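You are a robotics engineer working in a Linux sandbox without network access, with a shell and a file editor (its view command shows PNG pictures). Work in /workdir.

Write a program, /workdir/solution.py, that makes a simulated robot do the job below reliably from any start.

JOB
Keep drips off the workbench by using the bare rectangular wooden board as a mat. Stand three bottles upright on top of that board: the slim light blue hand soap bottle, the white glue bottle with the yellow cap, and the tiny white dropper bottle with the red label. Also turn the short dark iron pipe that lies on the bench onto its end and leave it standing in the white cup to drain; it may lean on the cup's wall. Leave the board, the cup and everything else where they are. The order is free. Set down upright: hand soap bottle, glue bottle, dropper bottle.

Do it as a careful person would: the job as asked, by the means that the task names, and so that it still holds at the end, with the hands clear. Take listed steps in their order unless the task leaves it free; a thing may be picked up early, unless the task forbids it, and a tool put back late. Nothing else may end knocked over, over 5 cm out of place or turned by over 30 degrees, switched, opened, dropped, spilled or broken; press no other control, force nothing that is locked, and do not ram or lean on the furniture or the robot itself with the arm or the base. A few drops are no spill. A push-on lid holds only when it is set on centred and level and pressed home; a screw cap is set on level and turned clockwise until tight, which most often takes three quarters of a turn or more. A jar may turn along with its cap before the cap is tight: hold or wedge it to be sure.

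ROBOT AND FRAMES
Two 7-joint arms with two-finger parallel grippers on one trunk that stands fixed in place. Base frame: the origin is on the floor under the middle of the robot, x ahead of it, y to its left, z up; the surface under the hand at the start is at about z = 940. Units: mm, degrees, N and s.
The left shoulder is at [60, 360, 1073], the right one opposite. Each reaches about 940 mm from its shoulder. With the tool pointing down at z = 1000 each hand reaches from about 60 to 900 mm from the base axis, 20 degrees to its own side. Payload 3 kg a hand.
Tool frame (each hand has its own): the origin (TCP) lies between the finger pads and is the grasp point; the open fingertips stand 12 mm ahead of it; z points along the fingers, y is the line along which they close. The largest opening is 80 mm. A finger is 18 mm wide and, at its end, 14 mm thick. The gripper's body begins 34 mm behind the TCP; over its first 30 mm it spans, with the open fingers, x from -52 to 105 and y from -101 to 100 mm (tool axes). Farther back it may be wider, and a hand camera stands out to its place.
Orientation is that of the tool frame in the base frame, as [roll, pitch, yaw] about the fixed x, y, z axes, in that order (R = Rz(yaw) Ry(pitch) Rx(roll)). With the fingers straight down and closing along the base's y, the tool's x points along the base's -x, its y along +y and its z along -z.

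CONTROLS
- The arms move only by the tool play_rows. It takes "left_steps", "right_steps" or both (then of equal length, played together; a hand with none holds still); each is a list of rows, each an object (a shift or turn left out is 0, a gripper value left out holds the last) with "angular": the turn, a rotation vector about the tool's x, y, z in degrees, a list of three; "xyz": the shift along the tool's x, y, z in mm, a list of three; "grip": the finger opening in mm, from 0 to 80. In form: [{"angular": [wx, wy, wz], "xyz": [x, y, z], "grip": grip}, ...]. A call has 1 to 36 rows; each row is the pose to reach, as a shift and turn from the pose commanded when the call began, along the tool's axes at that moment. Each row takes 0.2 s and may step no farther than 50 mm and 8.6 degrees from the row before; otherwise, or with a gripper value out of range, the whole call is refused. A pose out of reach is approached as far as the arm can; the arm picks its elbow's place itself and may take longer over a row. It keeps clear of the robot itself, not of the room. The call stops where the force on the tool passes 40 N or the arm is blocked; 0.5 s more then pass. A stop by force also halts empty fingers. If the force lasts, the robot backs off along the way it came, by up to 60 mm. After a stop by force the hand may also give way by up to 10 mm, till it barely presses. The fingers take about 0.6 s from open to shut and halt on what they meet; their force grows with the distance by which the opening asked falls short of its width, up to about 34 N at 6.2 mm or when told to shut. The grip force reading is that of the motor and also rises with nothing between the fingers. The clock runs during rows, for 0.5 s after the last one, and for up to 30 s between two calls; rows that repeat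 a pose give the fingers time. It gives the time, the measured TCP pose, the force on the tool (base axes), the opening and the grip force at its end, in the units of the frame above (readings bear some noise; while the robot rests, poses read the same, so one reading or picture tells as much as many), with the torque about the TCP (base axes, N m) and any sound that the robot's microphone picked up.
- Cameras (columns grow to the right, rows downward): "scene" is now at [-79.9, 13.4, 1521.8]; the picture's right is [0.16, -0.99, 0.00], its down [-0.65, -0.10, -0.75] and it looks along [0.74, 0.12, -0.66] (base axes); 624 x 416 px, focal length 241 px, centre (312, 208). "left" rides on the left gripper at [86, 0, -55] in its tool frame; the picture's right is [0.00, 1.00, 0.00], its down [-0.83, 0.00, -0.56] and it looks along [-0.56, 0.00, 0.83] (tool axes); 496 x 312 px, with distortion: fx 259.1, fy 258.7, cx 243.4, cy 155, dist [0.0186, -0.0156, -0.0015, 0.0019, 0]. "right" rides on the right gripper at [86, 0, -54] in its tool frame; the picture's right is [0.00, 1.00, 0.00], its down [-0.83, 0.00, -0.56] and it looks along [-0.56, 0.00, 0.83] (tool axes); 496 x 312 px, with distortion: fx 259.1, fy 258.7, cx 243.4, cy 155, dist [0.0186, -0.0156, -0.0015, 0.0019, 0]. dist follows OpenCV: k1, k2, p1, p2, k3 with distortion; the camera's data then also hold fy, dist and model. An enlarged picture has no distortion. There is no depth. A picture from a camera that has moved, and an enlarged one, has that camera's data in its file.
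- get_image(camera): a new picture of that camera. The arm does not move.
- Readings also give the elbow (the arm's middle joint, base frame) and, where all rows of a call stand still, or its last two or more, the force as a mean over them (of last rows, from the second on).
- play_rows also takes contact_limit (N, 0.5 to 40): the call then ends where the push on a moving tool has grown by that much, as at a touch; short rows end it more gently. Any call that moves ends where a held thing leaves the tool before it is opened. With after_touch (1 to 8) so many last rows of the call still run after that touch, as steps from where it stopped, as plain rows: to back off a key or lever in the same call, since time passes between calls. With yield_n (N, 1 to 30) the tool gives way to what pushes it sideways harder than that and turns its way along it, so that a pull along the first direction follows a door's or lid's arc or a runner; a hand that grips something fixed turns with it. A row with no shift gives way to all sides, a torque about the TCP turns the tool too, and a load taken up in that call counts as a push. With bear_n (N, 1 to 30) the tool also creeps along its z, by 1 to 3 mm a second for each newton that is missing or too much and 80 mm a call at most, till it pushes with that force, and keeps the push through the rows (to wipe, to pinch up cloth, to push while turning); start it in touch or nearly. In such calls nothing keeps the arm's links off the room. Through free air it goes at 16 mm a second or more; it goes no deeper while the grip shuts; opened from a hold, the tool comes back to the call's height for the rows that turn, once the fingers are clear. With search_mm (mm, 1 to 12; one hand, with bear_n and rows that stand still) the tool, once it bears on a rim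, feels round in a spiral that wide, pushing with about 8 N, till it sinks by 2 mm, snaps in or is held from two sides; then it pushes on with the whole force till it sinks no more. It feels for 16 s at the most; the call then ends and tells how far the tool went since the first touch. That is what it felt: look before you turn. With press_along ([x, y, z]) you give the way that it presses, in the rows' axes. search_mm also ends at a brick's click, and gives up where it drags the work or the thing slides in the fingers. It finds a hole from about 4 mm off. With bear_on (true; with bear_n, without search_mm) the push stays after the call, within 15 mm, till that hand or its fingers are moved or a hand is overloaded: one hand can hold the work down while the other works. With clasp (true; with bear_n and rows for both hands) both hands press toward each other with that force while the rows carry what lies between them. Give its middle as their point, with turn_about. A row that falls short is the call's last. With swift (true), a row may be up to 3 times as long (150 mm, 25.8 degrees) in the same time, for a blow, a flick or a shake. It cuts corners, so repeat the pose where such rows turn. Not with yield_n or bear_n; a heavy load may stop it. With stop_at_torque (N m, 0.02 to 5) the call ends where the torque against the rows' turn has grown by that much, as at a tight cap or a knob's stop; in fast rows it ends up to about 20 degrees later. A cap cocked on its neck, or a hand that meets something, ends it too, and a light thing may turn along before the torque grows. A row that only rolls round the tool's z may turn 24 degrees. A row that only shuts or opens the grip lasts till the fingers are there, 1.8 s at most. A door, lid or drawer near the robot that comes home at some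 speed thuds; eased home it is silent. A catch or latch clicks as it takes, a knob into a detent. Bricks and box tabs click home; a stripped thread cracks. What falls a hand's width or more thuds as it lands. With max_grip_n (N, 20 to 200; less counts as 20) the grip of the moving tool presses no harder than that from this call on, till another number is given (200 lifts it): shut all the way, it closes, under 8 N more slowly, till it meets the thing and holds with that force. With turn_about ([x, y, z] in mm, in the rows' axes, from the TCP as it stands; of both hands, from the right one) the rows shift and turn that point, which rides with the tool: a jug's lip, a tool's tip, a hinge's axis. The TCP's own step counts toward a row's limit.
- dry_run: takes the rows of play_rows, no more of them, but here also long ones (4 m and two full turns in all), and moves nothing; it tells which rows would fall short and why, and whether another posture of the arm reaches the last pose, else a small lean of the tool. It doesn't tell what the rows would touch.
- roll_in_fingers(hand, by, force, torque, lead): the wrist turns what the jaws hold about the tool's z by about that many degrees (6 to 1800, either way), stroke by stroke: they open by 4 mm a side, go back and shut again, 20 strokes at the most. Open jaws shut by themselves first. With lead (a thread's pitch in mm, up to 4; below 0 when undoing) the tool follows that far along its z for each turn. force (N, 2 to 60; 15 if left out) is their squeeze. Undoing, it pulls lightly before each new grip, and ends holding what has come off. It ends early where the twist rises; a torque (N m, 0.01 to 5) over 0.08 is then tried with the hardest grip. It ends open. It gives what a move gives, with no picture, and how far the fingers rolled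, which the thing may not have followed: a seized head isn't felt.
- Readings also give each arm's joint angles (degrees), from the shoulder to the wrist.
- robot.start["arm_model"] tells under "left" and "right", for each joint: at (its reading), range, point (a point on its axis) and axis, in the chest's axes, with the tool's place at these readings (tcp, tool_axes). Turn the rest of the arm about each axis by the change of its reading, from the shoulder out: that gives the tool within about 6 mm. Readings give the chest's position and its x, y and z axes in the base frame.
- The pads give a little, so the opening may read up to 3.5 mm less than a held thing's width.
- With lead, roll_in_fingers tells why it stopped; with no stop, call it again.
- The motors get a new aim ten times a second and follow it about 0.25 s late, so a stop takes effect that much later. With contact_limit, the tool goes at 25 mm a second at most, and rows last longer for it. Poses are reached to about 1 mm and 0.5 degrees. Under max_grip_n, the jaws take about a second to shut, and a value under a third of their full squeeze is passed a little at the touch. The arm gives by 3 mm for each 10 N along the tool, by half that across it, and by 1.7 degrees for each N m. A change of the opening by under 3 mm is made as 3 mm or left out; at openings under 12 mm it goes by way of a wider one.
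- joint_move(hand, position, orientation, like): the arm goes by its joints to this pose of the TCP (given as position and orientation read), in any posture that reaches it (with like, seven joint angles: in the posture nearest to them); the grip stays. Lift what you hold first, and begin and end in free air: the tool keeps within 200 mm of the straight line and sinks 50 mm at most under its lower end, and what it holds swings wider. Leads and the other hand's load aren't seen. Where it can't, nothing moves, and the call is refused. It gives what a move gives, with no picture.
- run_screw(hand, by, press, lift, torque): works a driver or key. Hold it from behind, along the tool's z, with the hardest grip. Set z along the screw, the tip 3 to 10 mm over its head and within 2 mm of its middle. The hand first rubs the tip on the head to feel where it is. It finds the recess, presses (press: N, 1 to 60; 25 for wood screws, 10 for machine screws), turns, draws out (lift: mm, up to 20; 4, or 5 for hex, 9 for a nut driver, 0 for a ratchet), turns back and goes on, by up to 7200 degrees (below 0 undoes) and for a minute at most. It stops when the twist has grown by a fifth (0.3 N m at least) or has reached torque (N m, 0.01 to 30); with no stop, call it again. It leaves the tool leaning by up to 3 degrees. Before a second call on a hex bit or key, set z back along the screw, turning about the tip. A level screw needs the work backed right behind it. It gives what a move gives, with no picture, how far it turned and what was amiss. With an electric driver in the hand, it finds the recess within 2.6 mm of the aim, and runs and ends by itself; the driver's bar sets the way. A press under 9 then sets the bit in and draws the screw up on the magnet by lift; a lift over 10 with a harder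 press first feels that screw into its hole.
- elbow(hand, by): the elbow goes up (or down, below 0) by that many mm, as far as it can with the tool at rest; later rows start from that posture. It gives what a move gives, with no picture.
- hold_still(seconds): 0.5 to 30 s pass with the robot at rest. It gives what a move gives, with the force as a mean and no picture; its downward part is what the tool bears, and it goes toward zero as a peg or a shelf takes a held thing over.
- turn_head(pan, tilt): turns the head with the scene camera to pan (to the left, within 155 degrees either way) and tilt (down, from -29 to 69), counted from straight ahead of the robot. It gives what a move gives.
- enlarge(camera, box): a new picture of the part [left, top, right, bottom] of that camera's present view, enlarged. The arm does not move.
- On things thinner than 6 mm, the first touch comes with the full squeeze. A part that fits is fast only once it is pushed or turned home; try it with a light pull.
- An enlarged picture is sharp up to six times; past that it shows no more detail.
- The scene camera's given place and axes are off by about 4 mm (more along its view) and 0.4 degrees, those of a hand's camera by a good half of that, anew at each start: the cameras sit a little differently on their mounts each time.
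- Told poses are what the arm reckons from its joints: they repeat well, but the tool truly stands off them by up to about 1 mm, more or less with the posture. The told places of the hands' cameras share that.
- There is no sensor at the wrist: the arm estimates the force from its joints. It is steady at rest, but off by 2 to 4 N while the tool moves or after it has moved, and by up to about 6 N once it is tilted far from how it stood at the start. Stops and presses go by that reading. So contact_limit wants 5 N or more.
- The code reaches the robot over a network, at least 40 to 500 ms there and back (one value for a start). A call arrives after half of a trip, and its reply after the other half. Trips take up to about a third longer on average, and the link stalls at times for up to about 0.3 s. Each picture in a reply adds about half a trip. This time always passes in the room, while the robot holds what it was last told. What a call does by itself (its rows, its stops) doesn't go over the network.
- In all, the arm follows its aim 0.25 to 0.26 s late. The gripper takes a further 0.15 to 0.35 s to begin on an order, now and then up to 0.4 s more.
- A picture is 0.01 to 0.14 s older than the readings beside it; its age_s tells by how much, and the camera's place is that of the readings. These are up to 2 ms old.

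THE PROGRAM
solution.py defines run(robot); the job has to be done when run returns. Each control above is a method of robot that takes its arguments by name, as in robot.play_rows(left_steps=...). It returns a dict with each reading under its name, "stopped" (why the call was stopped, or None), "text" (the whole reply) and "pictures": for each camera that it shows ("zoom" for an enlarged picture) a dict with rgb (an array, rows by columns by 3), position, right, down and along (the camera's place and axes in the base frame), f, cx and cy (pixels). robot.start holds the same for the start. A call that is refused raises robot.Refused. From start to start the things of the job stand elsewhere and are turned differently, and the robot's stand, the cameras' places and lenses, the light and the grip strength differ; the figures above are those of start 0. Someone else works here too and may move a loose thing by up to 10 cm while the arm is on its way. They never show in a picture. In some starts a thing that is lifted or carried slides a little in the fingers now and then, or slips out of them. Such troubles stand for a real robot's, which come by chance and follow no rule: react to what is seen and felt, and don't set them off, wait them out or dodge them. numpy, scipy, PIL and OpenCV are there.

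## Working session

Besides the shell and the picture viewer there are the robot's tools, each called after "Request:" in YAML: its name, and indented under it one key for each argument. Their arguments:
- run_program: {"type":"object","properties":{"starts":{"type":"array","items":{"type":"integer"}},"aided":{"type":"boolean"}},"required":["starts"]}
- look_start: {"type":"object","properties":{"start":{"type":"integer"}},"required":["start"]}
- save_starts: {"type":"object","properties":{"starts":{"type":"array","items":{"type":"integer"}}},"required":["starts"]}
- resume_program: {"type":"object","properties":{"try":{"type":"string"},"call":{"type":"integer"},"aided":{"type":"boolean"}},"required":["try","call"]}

Start 0 reads:
t: 0.0
left_position: [451.2, 176.7, 1310.2]
left_orientation: [180.0, 0.1, 179.8]
left_force: [0.0, 0.0, 0.0]
left_torque: [0.0, 0.0, 0.0]
left_grip_width: 80.0
left_grip_force: 0.0
left_joint angles: [14.7, -20.2, 7.9, 104.5, 2.8, 95.5, 22.3]
left_elbow: [26.0, 357.1, 1398.1]
right_position: [614.4, -300.6, 1293.6]
right_orientation: [-179.9, 0.0, 179.9]
right_force: [0.0, 0.0, 0.0]
right_torque: [0.0, 0.0, 0.0]
right_grip_width: 80.0
right_grip_force: 0.1
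right_joint angles: [3.4, 2.1, 2.9, 83.0, -0.2, 94.9, 6.3]
right_elbow: [152.9, -350.1, 1385.9]
chest position: [0.1, 0.1, 1073.0]
chest axes: [[1.0, -0.0002, 0.0], [0.0002, 1.0, 0.0], [0.0, 0.0, 1.0]]
head pan, tilt: [9.0, 41.1]
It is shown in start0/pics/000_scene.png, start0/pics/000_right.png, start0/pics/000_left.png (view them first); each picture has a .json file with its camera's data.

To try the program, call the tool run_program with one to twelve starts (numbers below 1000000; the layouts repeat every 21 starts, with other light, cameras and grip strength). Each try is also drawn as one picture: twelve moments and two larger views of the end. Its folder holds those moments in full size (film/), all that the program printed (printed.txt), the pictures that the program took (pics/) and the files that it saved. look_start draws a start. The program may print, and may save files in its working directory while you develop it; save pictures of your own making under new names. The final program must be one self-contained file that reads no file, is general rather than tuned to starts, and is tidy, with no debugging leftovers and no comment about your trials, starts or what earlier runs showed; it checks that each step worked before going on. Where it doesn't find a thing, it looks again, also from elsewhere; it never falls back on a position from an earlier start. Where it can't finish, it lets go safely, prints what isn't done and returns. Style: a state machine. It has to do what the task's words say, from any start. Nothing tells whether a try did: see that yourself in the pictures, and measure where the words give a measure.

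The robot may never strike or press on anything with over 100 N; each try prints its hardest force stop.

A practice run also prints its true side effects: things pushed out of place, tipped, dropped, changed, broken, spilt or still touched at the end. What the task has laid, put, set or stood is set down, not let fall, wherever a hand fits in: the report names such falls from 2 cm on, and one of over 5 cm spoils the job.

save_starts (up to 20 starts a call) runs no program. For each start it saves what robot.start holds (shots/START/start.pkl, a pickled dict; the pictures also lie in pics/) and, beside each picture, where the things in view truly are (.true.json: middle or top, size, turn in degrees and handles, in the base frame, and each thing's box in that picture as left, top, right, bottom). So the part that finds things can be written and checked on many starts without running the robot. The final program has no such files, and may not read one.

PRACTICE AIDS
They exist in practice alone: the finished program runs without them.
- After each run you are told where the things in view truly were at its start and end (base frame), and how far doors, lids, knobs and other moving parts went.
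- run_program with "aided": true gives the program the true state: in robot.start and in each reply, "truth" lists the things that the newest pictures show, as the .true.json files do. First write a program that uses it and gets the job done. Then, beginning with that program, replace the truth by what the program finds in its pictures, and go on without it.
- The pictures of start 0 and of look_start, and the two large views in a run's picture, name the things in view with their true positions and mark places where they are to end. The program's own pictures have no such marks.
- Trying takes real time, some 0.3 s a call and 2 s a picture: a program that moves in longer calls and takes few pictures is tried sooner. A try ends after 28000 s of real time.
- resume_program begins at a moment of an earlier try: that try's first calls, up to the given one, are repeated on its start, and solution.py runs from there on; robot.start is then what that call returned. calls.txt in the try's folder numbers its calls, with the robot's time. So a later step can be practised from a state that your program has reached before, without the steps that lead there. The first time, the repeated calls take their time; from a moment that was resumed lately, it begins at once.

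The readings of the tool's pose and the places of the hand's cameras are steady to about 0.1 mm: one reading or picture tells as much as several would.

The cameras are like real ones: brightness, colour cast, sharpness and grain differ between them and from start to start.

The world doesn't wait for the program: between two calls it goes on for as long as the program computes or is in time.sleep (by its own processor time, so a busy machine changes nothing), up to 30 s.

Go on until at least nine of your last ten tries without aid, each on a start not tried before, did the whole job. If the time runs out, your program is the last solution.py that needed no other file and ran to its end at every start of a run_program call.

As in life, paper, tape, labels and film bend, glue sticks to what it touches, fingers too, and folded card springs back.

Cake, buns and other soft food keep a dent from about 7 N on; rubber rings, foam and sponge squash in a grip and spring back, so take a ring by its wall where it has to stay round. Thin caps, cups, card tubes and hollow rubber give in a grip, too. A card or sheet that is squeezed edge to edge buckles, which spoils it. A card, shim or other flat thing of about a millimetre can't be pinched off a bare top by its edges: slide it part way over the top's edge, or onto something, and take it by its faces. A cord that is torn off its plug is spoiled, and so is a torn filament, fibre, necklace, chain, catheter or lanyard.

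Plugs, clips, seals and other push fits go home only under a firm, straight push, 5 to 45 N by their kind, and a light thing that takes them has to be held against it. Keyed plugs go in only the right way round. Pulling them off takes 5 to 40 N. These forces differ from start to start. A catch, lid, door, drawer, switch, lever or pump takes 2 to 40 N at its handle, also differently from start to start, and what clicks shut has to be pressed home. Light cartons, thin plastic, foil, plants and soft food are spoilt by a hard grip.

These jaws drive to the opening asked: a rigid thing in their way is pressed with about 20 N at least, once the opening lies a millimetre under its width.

```bash
cd /workdir; ls -laR . | head -50; for f in start0/pics/*.json; do echo $f; cat $f; echo; done; nproc; free -g; python3 -c "import cv2, numpy, scipy, sys; print(cv2.__version__, numpy.__version__, scipy.__version__, sys.version)"; pip list 2>/dev/null
```

```text
.:
total 16
drwxr-xr-x  4 agent agent 4096 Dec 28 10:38 .
drwxr-xr-x 22 root  root  4096 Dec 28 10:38 ..
drwxr-xr-x  2 agent agent 4096 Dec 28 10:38 pics
drwxr-xr-x  3 agent agent 4096 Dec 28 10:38 start0

./pics:
total 8
drwxr-xr-x 2 agent agent 4096 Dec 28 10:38 .
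drwxr-xr-x 4 agent agent 4096 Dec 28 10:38 ..

./start0:
total 12
drwxr-xr-x 3 agent agent 4096 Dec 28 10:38 .
drwxr-xr-x 4 agent agent 4096 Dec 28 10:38 ..
drwxr-xr-x 2 agent agent 4096 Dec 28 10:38 pics

./start0/pics:
total 852
drwxr-xr-x 2 agent agent   4096 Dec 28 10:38 .
drwxr-xr-x 3 agent agent   4096 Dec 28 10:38 ..
-rw-r--r-- 1 agent agent    274 Jan  1  1970 000_left.json
-rw-r--r-- 1 agent agent 221420 Jan  1  1970 000_left.png
-rw-r--r-- 1 agent agent    275 Jan  1  1970 000_right.json
-rw-r--r-- 1 agent agent 212355 Jan  1  1970 000_right.png
-rw-r--r-- 1 agent agent    194 Jan  1  1970 000_scene.json
-rw-r--r-- 1 agent agent 413534 Jan  1  1970 000_scene.png
start0/pics/000_left.json
{"position": [366.5, 176.1, 1364.7], "right": [0.0042, 1.0, -0.0016], "down": [0.8263, -0.0025, 0.5632], "along": [0.5632, -0.0037, -0.8263], "f": 259.1, "cx": 243.4, "cy": 155.0, "fy": 258.7, "dist": [0.0186, -0.0156, -0.0015, 0.0019, 0], "model": "radial", "age_s": 0.067}
start0/pics/000_right.json
{"position": [528.9, -300.2, 1348.4], "right": [0.0015, 1.0, -0.0019], "down": [0.8268, -0.0002, 0.5624], "along": [0.5624, -0.0025, -0.8268], "f": 259.1, "cx": 243.4, "cy": 155.0, "fy": 258.7, "dist": [0.0186, -0.0156, -0.0015, 0.0019, 0], "model": "radial", "age_s": 0.083}
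start0/pics/000_scene.json
{"position": [-79.9, 13.4, 1521.8], "right": [0.157, -0.9876, 0.0], "down": [-0.6493, -0.1032, -0.7535], "along": [0.7441, 0.1183, -0.6575], "f": 240.7, "cx": 312.0, "cy": 208.0, "age_s": 0.089}
2
               total        used        free      shared  buff/cache   available
Mem:               3           0           3           0           0           3
Swap:              0           0           0
4.12.0 2.3.5 1.16.1 3.13.15 (main, Aug  5 2026, 12:25:43) [GCC 15.3.0]
```

View /workdir/start0/pics/000_scene.png

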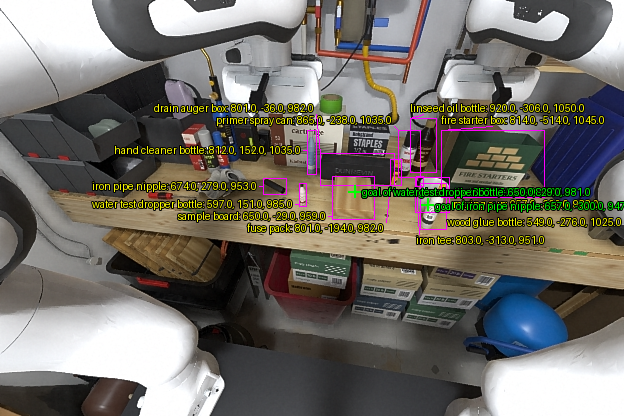

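View /workdir/start0/pics/000_right.png

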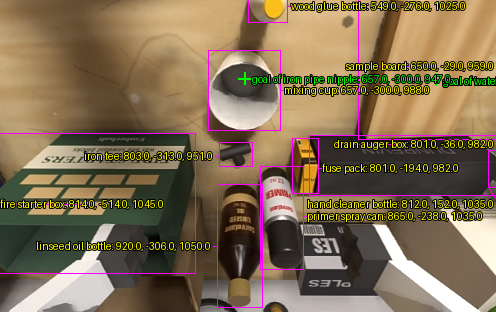

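View /workdir/start0/pics/000_left.png

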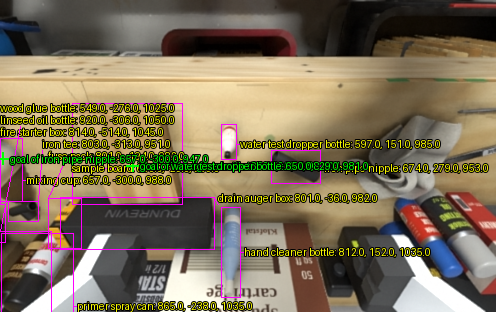

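Request:
save_starts:
  starts: [0,1,2,3,4,5,6,7,8,9,10,11,12,13,14,15,16,17,18,19]

```text
shots/0: start.pkl, pics/000_scene.true.json, pics/000_right.true.json, pics/000_left.true.json
shots/1: start.pkl, pics/000_scene.true.json, pics/000_right.true.json, pics/000_left.true.json
shots/2: start.pkl, pics/000_scene.true.json, pics/000_right.true.json, pics/000_left.true.json
shots/3: start.pkl, pics/000_scene.true.json, pics/000_right.true.json, pics/000_left.true.json
shots/4: start.pkl, pics/000_scene.true.json, pics/000_right.true.json, pics/000_left.true.json
shots/5: start.pkl, pics/000_scene.true.json, pics/000_right.true.json, pics/000_left.true.json
shots/6: start.pkl, pics/000_scene.true.json, pics/000_right.true.json, pics/000_left.true.json
shots/7: start.pkl, pics/000_scene.true.json, pics/000_right.true.json, pics/000_left.true.json
shots/8: start.pkl, pics/000_scene.true.json, pics/000_right.true.json, pics/000_left.true.json
shots/9: start.pkl, pics/000_scene.true.json, pics/000_right.true.json, pics/000_left.true.json
shots/10: start.pkl, pics/000_scene.true.json, pics/000_right.true.json, pics/000_left.true.json
shots/11: start.pkl, pics/000_scene.true.json, pics/000_right.true.json, pics/000_left.true.json
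shots/12: start.pkl, pics/000_scene.true.json, pics/000_right.true.json, pics/000_left.true.json
shots/13: start.pkl, pics/000_scene.true.json, pics/000_right.true.json, pics/000_left.true.json
shots/14: start.pkl, pics/000_scene.true.json, pics/000_right.true.json, pics/000_left.true.json
shots/15: start.pkl, pics/000_scene.true.json, pics/000_right.true.json, pics/000_left.true.json
shots/16: start.pkl, pics/000_scene.true.json, pics/000_right.true.json, pics/000_left.true.json
shots/17: start.pkl, pics/000_scene.true.json, pics/000_right.true.json, pics/000_left.true.json
shots/18: start.pkl, pics/000_scene.true.json, pics/000_right.true.json, pics/000_left.true.json
shots/19: start.pkl, pics/000_scene.true.json, pics/000_right.true.json, pics/000_left.true.json
```

```bash
cd /workdir; ls -R shots/0; cat shots/0/pics/000_scene.true.json; echo; python3 -c "
import pickle
d=pickle.load(open('shots/0/start.pkl','rb'))
for k,v in d.items():
    if k=='pictures':
        for c,p in v.items(): print(c,{a:(b if a!='rgb' else b.shape) for a,b in p.items()})
    else: print(repr(k),':',v)
"; pip list 2>/dev/null; which gcc g++ cc
```

```text
shots/0:
pics
start.pkl

shots/0/pics:
000_left.json
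000_left.png
000_left.true.json
000_right.json
000_right.png
000_right.true.json
000_scene.json
000_scene.png
000_scene.true.json
{"time_s": 0.0, "things": [{"name": "hand cleaner bottle", "centre": [812.0, 152.0, 1035.0], "size": [34.0, 34.0, 190.0], "yaw": 1.0, "tilt": 0, "foot_top_z": [940.0, 1130.0], "box": [307, 130, 316, 174]}, {"name": "sample board", "centre": [650.0, -29.0, 959.0], "size": [200.0, 140.0, 38.0], "yaw": -178.0, "tilt": 0, "foot_top_z": [940.0, 978.0], "box": [332, 176, 374, 219]}, {"name": "wood glue bottle", "centre": [549.0, -276.0, 1025.0], "size": [36.0, 36.0, 170.0], "yaw": 130.0, "tilt": 0, "foot_top_z": [940.0, 1110.0], "box": [420, 183, 446, 229]}, {"name": "water test dropper bottle", "centre": [597.0, 151.0, 985.0], "size": [24.0, 24.0, 90.0], "yaw": 48.0, "tilt": 0, "foot_top_z": [940.0, 1030.0], "box": [299, 183, 306, 206]}, {"name": "iron pipe nipple", "centre": [674.0, 279.0, 953.0], "size": [100.0, 25.0, 26.0], "yaw": -121.0, "tilt": 0, "foot_top_z": [940.0, 966.0], "box": [263, 178, 286, 194]}, {"name": "mixing cup", "centre": [657.0, -300.0, 988.0], "size": [92.0, 88.0, 95.0], "yaw": 4.0, "tilt": 0, "foot_top_z": [940.0, 1035.0], "box": [415, 177, 449, 212]}, {"name": "primer spray can", "centre": [865.0, -238.0, 1035.0], "size": [56.0, 56.0, 190.0], "yaw": -90.0, "tilt": 0, "foot_top_z": [940.0, 1130.0], "box": [398, 130, 420, 177]}, {"name": "fuse pack", "centre": [801.0, -194.0, 982.0], "size": [22.0, 60.0, 85.0], "yaw": -90.0, "tilt": 0, "foot_top_z": [940.0, 1025.0], "box": [390, 159, 401, 185]}, {"name": "iron tee", "centre": [803.0, -313.0, 951.0], "size": [57.0, 40.0, 22.0], "yaw": -70.0, "tilt": 0, "foot_top_z": [940.0, 962.0], "box": [416, 176, 423, 186]}, {"name": "fire starter box", "centre": [814.0, -514.0, 1045.0], "size":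 [230.0, 100.0, 210.0], "yaw": -90.0, "tilt": 0, "foot_top_z": [940.0, 1150.0], "box": [441, 130, 544, 197]}, {"name": "linseed oil bottle", "centre": [920.0, -306.0, 1050.0], "size": [76.0, 76.0, 220.0], "yaw": -90.0, "tilt": 0, "foot_top_z": [940.0, 1160.0], "box": [410, 118, 436, 172]}, {"name": "drain auger box", "centre": [801.0, -36.0, 982.0], "size": [285.0, 70.0, 85.0], "yaw": -90.0, "tilt": 0, "foot_top_z": [940.0, 1025.0], "box": [320, 153, 394, 185]}]}
'stopped' : None
'text' : t: 0.0
left_position: [451.2, 176.7, 1310.2]
left_orientation: [180.0, 0.1, 179.8]
left_force: [0.0, 0.0, 0.0]
left_torque: [0.0, 0.0, 0.0]
left_grip_width: 80.0
left_grip_force: 0.0
left_joint angles: [14.7, -20.2, 7.9, 104.5, 2.8, 95.5, 22.3]
left_elbow: [26.0, 357.1, 1398.1]
right_position: [614.4, -300.6, 1293.6]
right_orientation: [-179.9, 0.0, 179.9]
right_force: [0.0, 0.0, 0.0]
right_torque: [0.0, 0.0, 0.0]
right_grip_width: 80.0
right_grip_force: 0.1
right_joint angles: [3.4, 2.1, 2.9, 83.0, -0.2, 94.9, 6.3]
right_elbow: [152.9, -350.1, 1385.9]
chest position: [0.1, 0.1, 1073.0]
chest axes: [[1.0, -0.0002, 0.0], [0.0002, 1.0, 0.0], [0.0, 0.0, 1.0]]
head pan, tilt: [9.0, 41.1]
't' : 0.0
'left_position' : [451.2, 176.7, 1310.2]
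'left_orientation' : [180.0, 0.1, 179.8]
'left_force' : [0.0, 0.0, 0.0]
'left_torque' : [0.0, 0.0, 0.0]
'left_grip_width' : 80.0
'left_grip_force' : 0.0
'left_joint angles' : [14.7, -20.2, 7.9, 104.5, 2.8, 95.5, 22.3]
'left_elbow' : [26.0, 357.1, 1398.1]
'right_position' : [614.4, -300.6, 1293.6]
'right_orientation' : [-179.9, 0.0, 179.9]
'right_force' : [0.0, 0.0, 0.0]
'right_torque' : [0.0, 0.0, 0.0]
'right_grip_width' : 80.0
'right_grip_force' : 0.1
'right_joint angles' : [3.4, 2.1, 2.9, 83.0, -0.2, 94.9, 6.3]
'right_elbow' : [152.9, -350.1, 1385.9]
'chest position' : [0.1, 0.1, 1073.0]
'chest axes' : [[1.0, -0.0002, 0.0], [0.0002, 1.0, 0.0], [0.0, 0.0, 1.0]]
'head pan, tilt' : [9.0, 41.1]
scene {'position': array([ -79.9,   13.4, 1521.8]), 'right': array([ 0.157 , -0.9876,  0.    ]), 'down': array([-0.6493, -0.1032, -0.7535]), 'along': array([ 0.7441,  0.1183, -0.6575]), 'f': 240.7, 'cx': 312.0, 'cy': 208.0, 'age_s': 0.089, 'rgb': (416, 624, 3)}
right {'position': array([ 528.9, -300.2, 1348.4]), 'right': array([ 0.0015,  1.    , -0.0019]), 'down': array([ 8.268e-01, -2.000e-04,  5.624e-01]), 'along': array([ 0.5624, -0.0025, -0.8268]), 'f': 259.1, 'cx': 243.4, 'cy': 155.0, 'fy': 258.7, 'dist': array([ 0.0186, -0.0156, -0.0015,  0.0019,  0.    ]), 'model': 'radial', 'age_s': 0.083, 'rgb': (312, 496, 3)}
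left {'position': array([ 366.5,  176.1, 1364.7]), 'right': array([ 0.0042,  1.    , -0.0016]), 'down': array([ 0.8263, -0.0025,  0.5632]), 'along': array([ 0.5632, -0.0037, -0.8263]), 'f': 259.1, 'cx': 243.4, 'cy': 155.0, 'fy': 258.7, 'dist': array([ 0.0186, -0.0156, -0.0015,  0.0019,  0.    ]), 'model': 'radial', 'age_s': 0.067, 'rgb': (312, 496, 3)}
'arm_model' : {'left': {'at': [14.74, -20.23, 7.95, 104.47, 2.77, 95.51, 22.28], 'range': [[-164.0, 164.0], [-99.0, 99.0], [-164.0, 164.0], [6.0, 174.0], [-164.0, 164.0], [-33.0, 179.0], [-209.0, 119.0]], 'point': [[60.0, 360.0, 0.0], [60.0, 360.0, 0.0], [-45.7, 387.8, 296.5], [25.5, 357.3, 324.8], [369.8, 210.6, 444.1], [369.8, 210.6, 444.1], [451.2, 176.9, 337.2]], 'axis': [[0.0, 0.0, -1.0], [0.2544, 0.9671, 0.0], [0.3345, -0.088, -0.9383], [0.3775, 0.9248, 0.0478], [-0.9197, 0.3804, -0.0973], [0.3823, 0.924, -0.0002], [-0.0011, 0.0007, 1.0]], 'slides': [False, False, False, False, False, False, False], 'tcp': [451.3, 176.8, 237.2], 'tool_axes': [[-1.0, 0.0035, -0.0011], [0.0035, 1.0, -0.0007], [0.0011, -0.0007, -1.0]]}, 'right': {'at': [3.39, 2.11, 2.85, 83.01, -0.17, 94.87, 6.27], 'range': [[-164.0, 164.0], [-99.0, 99.0], [-164.0, 164.0], [6.0, 174.0], [-164.0, 164.0], [-33.0, 179.0], [-209.0, 119.0]], 'point': [[60.0, -360.0, 0.0], [60.0, -360.0, 0.0], [71.6, -359.3, 315.8], [153.5, -350.3, 312.8], [526.9, -309.7, 427.6], [526.9, -309.7, 427.6], [614.4, -300.3, 320.7]], 'axis': [[0.0, 0.0, 1.0], [-0.0591, 0.9983, 0.0], [0.0367, 0.0022, 0.9993], [-0.1087, 0.9941, 0.0018], [0.9905, 0.1082, 0.0851], [-0.1085, 0.9941, -0.0011], [0.0004, -0.0011, -1.0]], 'slides': [False, False, False, False, False, False, False], 'tcp': [614.5, -300.4, 220.7], 'tool_axes': [[-1.0, 0.0008, -0.0004], [0.0008, 1.0, -0.0011], [0.0004, -0.0011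, -1.0]]}}which: no gcc in (/usr/local/sbin:/usr/local/bin:/usr/sbin:/usr/bin:/sbin:/bin)
which: no g++ in (/usr/local/sbin:/usr/local/bin:/usr/sbin:/usr/bin:/sbin:/bin)
which: no cc in (/usr/local/sbin:/usr/local/bin:/usr/sbin:/usr/bin:/sbin:/bin)
```

Request:
save_starts:
  starts: [20,21,22,23,24,25,26,27,28,29,30,31,32,33,34,35,36,37,38,39]

```text
shots/20: start.pkl, pics/000_scene.true.json, pics/000_right.true.json, pics/000_left.true.json
shots/21: start.pkl, pics/000_scene.true.json, pics/000_right.true.json, pics/000_left.true.json
shots/22: start.pkl, pics/000_scene.true.json, pics/000_right.true.json, pics/000_left.true.json
shots/23: start.pkl, pics/000_scene.true.json, pics/000_right.true.json, pics/000_left.true.json
shots/24: start.pkl, pics/000_scene.true.json, pics/000_right.true.json, pics/000_left.true.json
shots/25: start.pkl, pics/000_scene.true.json, pics/000_right.true.json, pics/000_left.true.json
shots/26: start.pkl, pics/000_scene.true.json, pics/000_right.true.json, pics/000_left.true.json
shots/27: start.pkl, pics/000_scene.true.json, pics/000_right.true.json, pics/000_left.true.json
shots/28: start.pkl, pics/000_scene.true.json, pics/000_right.true.json, pics/000_left.true.json
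shots/29: start.pkl, pics/000_scene.true.json, pics/000_right.true.json, pics/000_left.true.json
shots/30: start.pkl, pics/000_scene.true.json, pics/000_right.true.json, pics/000_left.true.json
shots/31: start.pkl, pics/000_scene.true.json, pics/000_right.true.json, pics/000_left.true.json
shots/32: start.pkl, pics/000_scene.true.json, pics/000_right.true.json, pics/000_left.true.json
shots/33: start.pkl, pics/000_scene.true.json, pics/000_right.true.json, pics/000_left.true.json
shots/34: start.pkl, pics/000_scene.true.json, pics/000_right.true.json, pics/000_left.true.json
shots/35: start.pkl, pics/000_scene.true.json, pics/000_right.true.json, pics/000_left.true.json
shots/36: start.pkl, pics/000_scene.true.json, pics/000_right.true.json, pics/000_left.true.json
shots/37: start.pkl, pics/000_scene.true.json, pics/000_right.true.json, pics/000_left.true.json
shots/38: start.pkl, pics/000_scene.true.json, pics/000_right.true.json, pics/000_left.true.json
shots/39: start.pkl, pics/000_scene.true.json, pics/000_right.true.json, pics/000_left.true.json
```

```bash
cd /workdir; mkdir -p dev; cat > dev/summ.py <<'E'
import json,pickle,sys
for s in range(0,23):
    d=pickle.load(open(f'shots/{s}/start.pkl','rb'))
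    T={}
    for c in ['scene','left','right']:
        for t in json.load(open(f'shots/{s}/pics/000_{c}.true.json'))['things']: T[t['name']]=t
    print('==',s,d['left_position'],d['right_position'],d['head pan, tilt'],d['chest position'], d['pictures']['scene']['f'])
    for n in sorted(T):
        t=T[n]
        print('   %-28s'%n,t['centre'],t['size'],t['yaw'],t['tilt'],t['foot_top_z'])
E
python3 dev/summ.py | head -170
```

```text
== 0 [451.2, 176.7, 1310.2] [614.4, -300.6, 1293.6] [9.0, 41.1] [0.1, 0.1, 1073.0] 240.7
   drain auger box              [801.0, -36.0, 982.0] [285.0, 70.0, 85.0] -90.0 0 [940.0, 1025.0]
   fire starter box             [814.0, -514.0, 1045.0] [230.0, 100.0, 210.0] -90.0 0 [940.0, 1150.0]
   fuse pack                    [801.0, -194.0, 982.0] [22.0, 60.0, 85.0] -90.0 0 [940.0, 1025.0]
   hand cleaner bottle          [812.0, 152.0, 1035.0] [34.0, 34.0, 190.0] 1.0 0 [940.0, 1130.0]
   iron pipe nipple             [674.0, 279.0, 953.0] [100.0, 25.0, 26.0] -121.0 0 [940.0, 966.0]
   iron tee                     [803.0, -313.0, 951.0] [57.0, 40.0, 22.0] -70.0 0 [940.0, 962.0]
   linseed oil bottle           [920.0, -306.0, 1050.0] [76.0, 76.0, 220.0] -90.0 0 [940.0, 1160.0]
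   mixing cup                   [657.0, -300.0, 988.0] [92.0, 88.0, 95.0] 4.0 0 [940.0, 1035.0]
   primer spray can             [865.0, -238.0, 1035.0] [56.0, 56.0, 190.0] -90.0 0 [940.0, 1130.0]
   sample board                 [650.0, -29.0, 959.0] [200.0, 140.0, 38.0] -178.0 0 [940.0, 978.0]
   water test dropper bottle    [597.0, 151.0, 985.0] [24.0, 24.0, 90.0] 48.0 0 [940.0, 1030.0]
   wood glue bottle             [549.0, -276.0, 1025.0] [36.0, 36.0, 170.0] 130.0 0 [940.0, 1110.0]
== 1 [603.4, 281.8, 1267.3] [453.1, -173.8, 1341.0] [-9.3, 37.3] [0.1, 0.0, 1072.7] 282.3
   cutting oil can              [810.0, 521.0, 1030.0] [52.0, 52.0, 180.0] -80.0 0 [940.0, 1120.0]
   green tape roll              [970.0, 40.0, 1199.0] [90.0, 90.0, 48.0] -90.0 0 [1175.0, 1223.0]
   hand cleaner bottle          [721.0, 295.0, 1035.0] [34.0, 34.0, 190.0] -96.0 0 [940.0, 1130.0]
   iron pipe nipple             [797.0, 234.0, 953.0] [100.0, 25.0, 26.0] 84.0 0 [940.0, 966.0]
   laser level                  [940.0, 403.0, 1025.0] [85.0, 70.0, 170.0] -90.0 0 [940.0, 1110.0]
   leak finder can              [830.0, 480.0, 1025.0] [40.0, 40.0, 170.0] -100.0 0 [940.0, 1110.0]
   mixing cup                   [632.0, -364.0, 988.0] [92.0, 88.0, 95.0] -99.0 0 [940.0, 1035.0]
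   propane torch                [930.0, 500.0, 1186.0] [92.0, 76.0, 492.0] -90.0 0 [940.0, 1432.0]
   sample board                 [659.0, -101.0, 959.0] [200.0, 140.0, 38.0] 157.0 0 [940.0, 978.0]Traceback (most recent call last):
  File "/workdir/dev/summ.py", line 10, in <module>
    print('   %-28s'%n,t['centre'],t['size'],t['yaw'],t['tilt'],t['foot_top_z'])
                                   ~^^^^^^^^
KeyError: 'size'
```

```bash
cd /workdir; cat > dev/summ.py <<'E'
import json,pickle,sys
K=['sample board','mixing cup','iron pipe nipple','hand cleaner bottle','wood glue bottle','water test dropper bottle']
for s in range(0,25):
    d=pickle.load(open(f'shots/{s}/start.pkl','rb'))
    T={}
    for c in ['scene','left','right']:
        for t in json.load(open(f'shots/{s}/pics/000_{c}.true.json'))['things']: T[t['name']]=t
    print('==',s,d['left_position'],d['right_position'],d['head pan, tilt'],d['chest position'], d['pictures']['scene']['f'])
    print('   ', ' | '.join('%s %s y%s'%(n.split()[-2][:5] if n not in K[:2] else n.split()[-1],[int(v) for v in T[n]['centre']],int(T[n]['yaw'])) + ('' if T[n]['tilt']==0 else ' TILT%s'%T[n]['tilt']) if n in T else n+' ??' for n in K))
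    if s<3: print([T[n]['size'] for n in K if n in T])
    for n in T:
        if 'size' not in T[n]: print(T[n])
import collections
S=collections.defaultdict(set)
for s in range(40):
    for c in ['scene','left','right']:
        for t in json.load(open(f'shots/{s}/pics/000_{c}.true.json'))['things']: S[t['name']].add(tuple(t.get('size',())))
for n in S: print(n,S[n])
E
python3 dev/summ.py
```

```text
== 0 [451.2, 176.7, 1310.2] [614.4, -300.6, 1293.6] [9.0, 41.1] [0.1, 0.1, 1073.0] 240.7
    board [650, -29, 959] y-178 | cup [657, -300, 988] y4 | pipe [674, 279, 953] y-121 | clean [812, 152, 1035] y1 | glue [549, -276, 1025] y130 | dropp [597, 151, 985] y48
[[200.0, 140.0, 38.0], [92.0, 88.0, 95.0], [100.0, 25.0, 26.0], [34.0, 34.0, 190.0], [36.0, 36.0, 170.0], [24.0, 24.0, 90.0]]
== 1 [603.4, 281.8, 1267.3] [453.1, -173.8, 1341.0] [-9.3, 37.3] [0.1, 0.0, 1072.7] 282.3
    board [659, -101, 959] y157 | cup [632, -364, 988] y-99 | pipe [797, 234, 953] y84 | clean [721, 295, 1035] y-96 | glue [759, -320, 1025] y-158 | dropp [735, 144, 985] y97
[[200.0, 140.0, 38.0], [92.0, 88.0, 95.0], [100.0, 25.0, 26.0], [34.0, 34.0, 190.0], [36.0, 36.0, 170.0], [24.0, 24.0, 90.0]]
{'name': 'shop rag', 'centre': [714.0, 434.0, 960.0], 'corners': [[811.0, 407.0, 952.0], [648.0, 512.0, 943.0], [616.0, 423.0, 949.0], [715.0, 327.0, 947.0]], 'top_z': 1006.0, 'own_corners': [[648.0, 512.0, 943.0], [635.0, 406.0, 947.0], [715.0, 327.0, 947.0], [781.0, 483.0, 943.0]], 'lies_open': 0.39, 'box': [474, 163, 502, 198]}
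== 2 [454.2, 171.4, 1301.1] [511.8, -298.5, 1340.6] [-2.9, 26.2] [0.1, 0.0, 1073.0] 250.7
    board [719, -79, 959] y89 | cup [709, -371, 988] y-36 | pipe [672, 214, 953] y-117 | clean [812, 250, 1035] y-141 | glue [608, -138, 1025] y52 | dropp [753, 81, 985] y174
[[200.0, 140.0, 38.0], [92.0, 88.0, 95.0], [100.0, 25.0, 26.0], [34.0, 34.0, 190.0], [36.0, 36.0, 170.0], [24.0, 24.0, 90.0]]
== 3 [453.5, 172.7, 1309.9] [561.1, -290.3, 1283.9] [-8.4, 32.5] [0.1, 0.1, 1073.0] 244.6
    board [713, -63, 959] y98 | cup [662, -376, 988] y-172 | pipe [571, 66, 953] y-93 | clean [810, 242, 1035] y15 | glue [758, -355, 1025] y-77 | dropp [754, 100, 985] y-78
== 4 [544.3, 325.3, 1293.2] [470.7, -117.7, 1351.0] [5.3, 40.9] [-0.2, 0.1, 1072.9] 240.5
    board [699, -7, 959] y100 | cup [660, -401, 988] y143 | pipe [816, 297, 953] y42 | clean [934, 370, 1035] y179 | glue [940, -89, 1025] y77 | dropp [698, 259, 985] y35
{'name': 'shop rag', 'centre': [714.0, 484.0, 960.0], 'corners': [[811.0, 457.0, 952.0], [648.0, 562.0, 943.0], [616.0, 473.0, 949.0], [715.0, 377.0, 947.0]], 'top_z': 1006.0, 'own_corners': [[648.0, 562.0, 943.0], [635.0, 456.0, 947.0], [715.0, 377.0, 947.0], [781.0, 532.0, 943.0]], 'lies_open': 0.39, 'box': [473, 150, 502, 198]}
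== 5 [588.5, 170.4, 1283.0] [551.1, -189.5, 1297.9] [-8.9, 42.4] [-0.0, -0.1, 1073.0] 322.2
    board [772, -56, 959] y86 | cup [675, -356, 988] y-58 | pipe [800, 276, 953] y23 | clean [889, 273, 1035] y133 | glue [812, -311, 1025] y169 | dropp [666, 150, 985] y38
== 6 [464.8, 139.4, 1317.2] [535.5, -250.7, 1298.0] [-9.7, 25.4] [-0.0, -0.1, 1072.9] 286.2
    board [686, -43, 959] y-124 | cup [678, -412, 988] y-121 | pipe [674, 170, 953] y22 | clean [716, 253, 1035] y-52 | glue [610, -251, 1025] y118 | dropp [594, 270, 985] y167
== 7 [523.2, 174.9, 1303.0] [553.5, -304.8, 1317.7] [-12.5, 25.0] [0.1, -0.0, 1073.0] 252.3
    board [693, -26, 959] y88 | cup [713, -297, 988] y65 | pipe [746, 268, 953] y30 | clean [775, 192, 1035] y-174 | glue [674, -437, 1025] y-109 | dropp [824, 119, 985] y-14
== 8 [556.2, 166.2, 1297.0] [455.3, -167.6, 1350.1] [-11.8, 40.7] [-0.0, -0.2, 1073.0] 280.3
    board [675, -65, 959] y-88 | cup [738, -287, 988] y-146 | pipe [672, 142, 953] y-46 | clean [741, 272, 1035] y39 | glue [628, -381, 1025] y37 | dropp [835, 208, 985] y-162
== 9 [563.2, 142.0, 1296.5] [539.3, -237.8, 1304.0] [3.9, 45.1] [0.0, -0.2, 1072.9] 246.6
    board [701, -52, 959] y-129 | cup [781, -438, 988] y-6 | pipe [750, 172, 953] y-120 | clean [864, 133, 1035] y-163 | glue [801, -264, 1025] y-151 | dropp [857, 65, 985] y152
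== 10 [582.6, 228.1, 1270.3] [458.9, -158.5, 1350.5] [-8.0, 28.9] [0.2, -0.0, 1072.8] 250.4
    board [623, 85, 959] y97 | cup [661, -362, 988] y37 | pipe [664, 260, 953] y-116 | clean [802, 242, 1035] y-119 | glue [773, -365, 1025] y54 | dropp [850, 101, 985] y34
{'name': 'shop rag', 'centre': [714.0, 434.0, 960.0], 'corners': [[811.0, 407.0, 952.0], [648.0, 512.0, 943.0], [616.0, 423.0, 949.0], [715.0, 327.0, 947.0]], 'top_z': 1006.0, 'own_corners': [[648.0, 512.0, 943.0], [635.0, 406.0, 947.0], [715.0, 327.0, 947.0], [781.0, 483.0, 943.0]], 'lies_open': 0.39, 'box': [465, 149, 502, 202]}
== 11 [565.4, 205.0, 1310.0] [589.2, -325.3, 1266.6] [-3.0, 23.4] [0.1, 0.0, 1073.0] 234.3
    board [723, -60, 959] y-146 | cup [659, -339, 988] y-138 | pipe [752, 246, 953] y-2 | clean [918, 224, 1035] y-173 | glue [797, -288, 1025] y-72 | dropp [767, 194, 985] y144
== 12 [603.5, 301.3, 1253.6] [575.8, -114.3, 1271.4] [-6.5, 40.7] [0.0, -0.1, 1073.1] 253.6
    board [363, 29, 959] y-100 | cup [271, -209, 988] y-109 | pipe [437, 223, 953] y-151 | clean [375, 298, 1035] y-124 | glue [419, -392, 1025] y88 | dropp [449, 313, 985] y-120
{'name': 'torch igniter button', 'centre': [561.0, 542.0, 1270.0], 'handles': [[557.0, 542.0, 1270.0]], 'moves': 'slides', 'axis': [1.0, 0.0, 0.0], 'now': -0.0, 'shut_open': [0.0, 4.0]}
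{'name': 'torch gas knob', 'centre': [554.0, 542.0, 1225.0], 'handles': [[545.0, 542.0, 1225.0]], 'moves': 'turns', 'axis': [1.0, 0.0, 0.0], 'pivot': [565.0, 542.0, 1225.0], 'now': 0.0, 'shut_open': [0.0, 120.0]}
{'name': 'water heater cord', 'centre': [796.0, 127.0, 1312.0], 'corners': [[890.0, 368.0, 1250.0], [890.0, 368.0, 1250.0], [739.0, -27.0, 1472.0], [739.0, -27.0, 1472.0]], 'top_z': 1584.0}
== 13 [469.9, 208.5, 1289.0] [532.7, -243.2, 1264.9] [7.6, 40.1] [0.0, 0.1, 1073.0] 261.0
    board [642, -17, 959] y89 | cup [624, -284, 988] y-178 | pipe [736, 158, 953] y-5 | clean [734, 259, 1035] y135 | glue [936, -203, 1025] y-88 | dropp [790, 113, 985] y-77
== 14 [537.9, 126.3, 1324.0] [555.8, -368.9, 1289.8] [-11.5, 35.7] [-0.1, -0.0, 1072.9] 299.8
    board [681, -141, 959] y87 | cup [721, -428, 988] y66 | pipe [794, 249, 953] y168 | clean [852, 98, 1035] y88 | glue [662, -299, 1025] y147 | dropp [579, 189, 985] y37
== 15 [537.0, 180.5, 1253.8] [544.9, -281.0, 1312.4] [0.2, 27.5] [0.2, 0.1, 1073.1] 323.8
    board [647, -55, 959] y66 | cup [604, -262, 988] y65 | pipe [657, 248, 953] y115 | clean [850, 302, 1035] y123 | glue [720, -408, 1025] y152 | dropp [812, 126, 985] y-51
{'name': 'shop rag', 'centre': [714.0, 434.0, 960.0], 'corners': [[811.0, 407.0, 952.0], [648.0, 512.0, 943.0], [616.0, 423.0, 949.0], [715.0, 327.0, 947.0]], 'top_z': 1006.0, 'own_corners': [[648.0, 512.0, 943.0], [635.0, 406.0, 947.0], [715.0, 327.0, 947.0], [781.0, 482.0, 943.0]], 'lies_open': 0.39}
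== 16 [590.9, 312.2, 1298.7] [461.3, -149.6, 1297.4] [-12.2, 38.7] [-0.0, -0.0, 1073.2] 273.5
    board [643, -20, 959] y5 | cup [692, -413, 988] y121 | pipe [667, 207, 953] y88 | clean [841, 242, 1035] y57 | glue [735, -168, 1025] y147 | dropp [699, 340, 985] y101
{'name': 'shop rag', 'centre': [714.0, 484.0, 960.0], 'corners': [[811.0, 457.0, 952.0], [648.0, 562.0, 943.0], [616.0, 473.0, 949.0], [715.0, 377.0, 947.0]], 'top_z': 1006.0, 'own_corners': [[648.0, 562.0, 943.0], [635.0, 456.0, 947.0], [715.0, 377.0, 947.0], [781.0, 533.0, 943.0]], 'lies_open': 0.39}
== 17 [537.6, 210.4, 1247.1] [501.2, -257.0, 1303.8] [-17.3, 35.7] [0.0, -0.1, 1073.0] 250.4
    board [698, -51, 959] y-98 | cup [701, -491, 988] y22 | pipe [846, 76, 953] y163 | clean [827, 194, 1035] y-12 | glue [804, -524, 1025] y90 | dropp [631, 216, 985] y0
{'name': 'shop rag', 'centre': [764.0, 384.0, 960.0], 'corners': [[861.0, 357.0, 952.0], [698.0, 462.0, 943.0], [666.0, 373.0, 949.0], [765.0, 277.0, 947.0]], 'top_z': 1006.0, 'own_corners': [[698.0, 462.0, 943.0], [685.0, 356.0, 947.0], [765.0, 277.0, 947.0], [831.0, 432.0, 943.0]], 'lies_open': 0.39}
== 18 [546.9, 253.1, 1328.9] [574.6, -245.3, 1284.2] [5.9, 30.3] [0.0, 0.2, 1073.1] 258.2
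    board [660, -78, 959] y-128 | cup [653, -267, 988] y171 | pipe [616, 119, 953] y-16 | clean [713, 265, 1035] y79 | glue [774, -408, 1025] y-95 | dropp [767, 170, 985] y89
{'name': 'shop rag', 'centre': [714.0, 434.0, 960.0], 'corners': [[811.0, 407.0, 952.0], [648.0, 512.0, 943.0], [616.0, 423.0, 949.0], [715.0, 327.0, 947.0]], 'top_z': 1006.0, 'own_corners': [[648.0, 512.0, 943.0], [635.0, 406.0, 947.0], [715.0, 327.0, 947.0], [781.0, 482.0, 943.0]], 'lies_open': 0.39}
== 19 [532.4, 201.7, 1263.8] [590.0, -257.9, 1283.9] [-8.4, 37.2] [0.0, -0.1, 1073.0] 313.4
    board [510, -55, 959] y149 | cup [522, -307, 988] y-65 | pipe [668, 282, 953] y121 | clean [595, 281, 1035] y-20 | glue [630, -249, 1025] y121 | dropp [570, 158, 985] y2
== 20 [451.3, 178.5, 1350.7] [460.0, -317.8, 1261.9] [-18.5, 30.5] [-0.0, 0.2, 1073.0] 274.7
    board [719, -119, 959] y-23 | cup [649, -283, 988] y-87 | pipe [657, 113, 953] y152 | clean [849, 162, 1035] y-148 | glue [759, -330, 1025] y86 | dropp [855, 40, 985] y159
== 21 [610.7, 194.0, 1268.8] [487.5, -197.4, 1256.9] [-9.4, 26.6] [-0.0, -0.1, 1072.8] 293.9
    board [650, -29, 959] y-178 | cup [657, -300, 988] y4 | pipe [674, 279, 953] y-121 | clean [812, 152, 1035] y1 | glue [549, -276, 1025] y130 | dropp [597, 151, 985] y48
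{'name': 'shop rag', 'centre': [664.0, 484.0, 960.0], 'corners': [[761.0, 457.0, 952.0], [598.0, 562.0, 943.0], [566.0, 473.0, 949.0], [665.0, 377.0, 947.0]], 'top_z': 1006.0, 'own_corners': [[598.0, 562.0, 943.0], [585.0, 456.0, 947.0], [665.0, 377.0, 947.0], [731.0, 533.0, 943.0]], 'lies_open': 0.39}
{'name': 'torch gas knob', 'centre': [854.0, 543.0, 1225.0], 'handles': [[845.0, 543.0, 1225.0]], 'moves': 'turns', 'axis': [1.0, 0.0, 0.0], 'pivot': [865.0, 543.0, 1225.0], 'now': 0.0, 'shut_open': [0.0, 120.0]}
== 22 [469.8, 120.2, 1290.5] [509.1, -218.6, 1299.5] [-8.6, 43.9] [0.1, -0.1, 1072.9] 275.8
    board [659, -101, 959] y157 | cup [632, -364, 988] y-99 | pipe [797, 234, 953] y84 | clean [721, 295, 1035] y-96 | glue [759, -320, 1025] y-158 | dropp [735, 144, 985] y97
== 23 [598.4, 277.4, 1313.2] [514.7, -211.9, 1307.3] [6.1, 30.1] [-0.0, -0.1, 1072.8] 235.4
    board [719, -79, 959] y89 | cup [709, -371, 988] y-36 | pipe [672, 214, 953] y-117 | clean [812, 250, 1035] y-141 | glue [608, -138, 1025] y52 | dropp [753, 81, 985] y174
{'name': 'shop rag', 'centre': [714.0, 434.0, 960.0], 'corners': [[811.0, 407.0, 952.0], [648.0, 512.0, 943.0], [616.0, 423.0, 949.0], [715.0, 327.0, 947.0]], 'top_z': 1006.0, 'own_corners': [[648.0, 512.0, 943.0], [635.0, 406.0, 947.0], [715.0, 327.0, 947.0], [781.0, 482.0, 943.0]], 'lies_open': 0.39}
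== 24 [470.9, 117.2, 1308.8] [556.9, -233.1, 1335.7] [-11.6, 31.1] [-0.0, 0.2, 1073.3] 281.1
    board [713, -63, 959] y98 | cup [662, -376, 988] y-172 | pipe [571, 66, 953] y-93 | clean [810, 242, 1035] y15 | glue [758, -355, 1025] y-77 | dropp [754, 100, 985] y-78
hand cleaner bottle {(34.0, 34.0, 190.0)}
sample board {(200.0, 140.0, 38.0)}
wood glue bottle {(36.0, 36.0, 170.0)}
water test dropper bottle {(24.0, 24.0, 90.0)}
iron pipe nipple {(100.0, 25.0, 26.0)}
mixing cup {(92.0, 88.0, 95.0)}
primer spray can {(56.0, 56.0, 190.0)}
fuse pack {(22.0, 60.0, 85.0)}
iron tee {(57.0, 40.0, 22.0)}
fire starter box {(230.0, 100.0, 210.0)}
linseed oil bottle {(76.0, 76.0, 220.0)}
drain auger box {(285.0, 70.0, 85.0)}
shop rag {()}
leak finder can {(40.0, 40.0, 170.0)}
cutting oil can {(52.0, 52.0, 180.0)}
laser level {(85.0, 70.0, 170.0)}
propane torch {(92.0, 76.0, 492.0)}
green tape roll {(90.0, 90.0, 48.0)}
spa filter box {(300.0, 140.0, 235.0)}
torch igniter button {()}
torch gas knob {()}
water heater cord {()}
level mount {(60.0, 65.0, 100.0)}
fire starter block {(60.0, 35.0, 120.0)}
emery cloth pack {(50.0, 100.0, 170.0)}
```

```bash
cd /workdir; cat > dev/mont.py <<'E'
import sys,cv2,numpy as np
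def mont(files,cols,out,scale=1.0,labels=None):
    ims=[cv2.imread(f) if isinstance(f,str) else f for f in files]
    ims=[cv2.resize(i,None,fx=scale,fy=scale,interpolation=cv2.INTER_CUBIC if scale>1 else cv2.INTER_AREA) for i in ims]
    h=max(i.shape[0] for i in ims); w=max(i.shape[1] for i in ims)
    rows=(len(ims)+cols-1)//cols
    M=np.zeros((rows*h,cols*w,3),np.uint8)
    for k,i in enumerate(ims):
        r,c=divmod(k,cols); M[r*h:r*h+i.shape[0],c*w:c*w+i.shape[1]]=i
        if labels: cv2.putText(M,str(labels[k]),(c*w+3,r*h+14),0,0.5,(0,255,255),1)
    cv2.imwrite(out,M)
E
python3 -c "
import sys; sys.path.insert(0,'dev')
from mont import *
mont([f'shots/{s}/pics/000_scene.png' for s in range(0,9)],3,'dev/m1.png',labels=range(0,9))
mont([f'shots/{s}/pics/000_scene.png' for s in range(9,21)],3,'dev/m2.png',labels=range(9,21))
"
```

```text
(no output)
```

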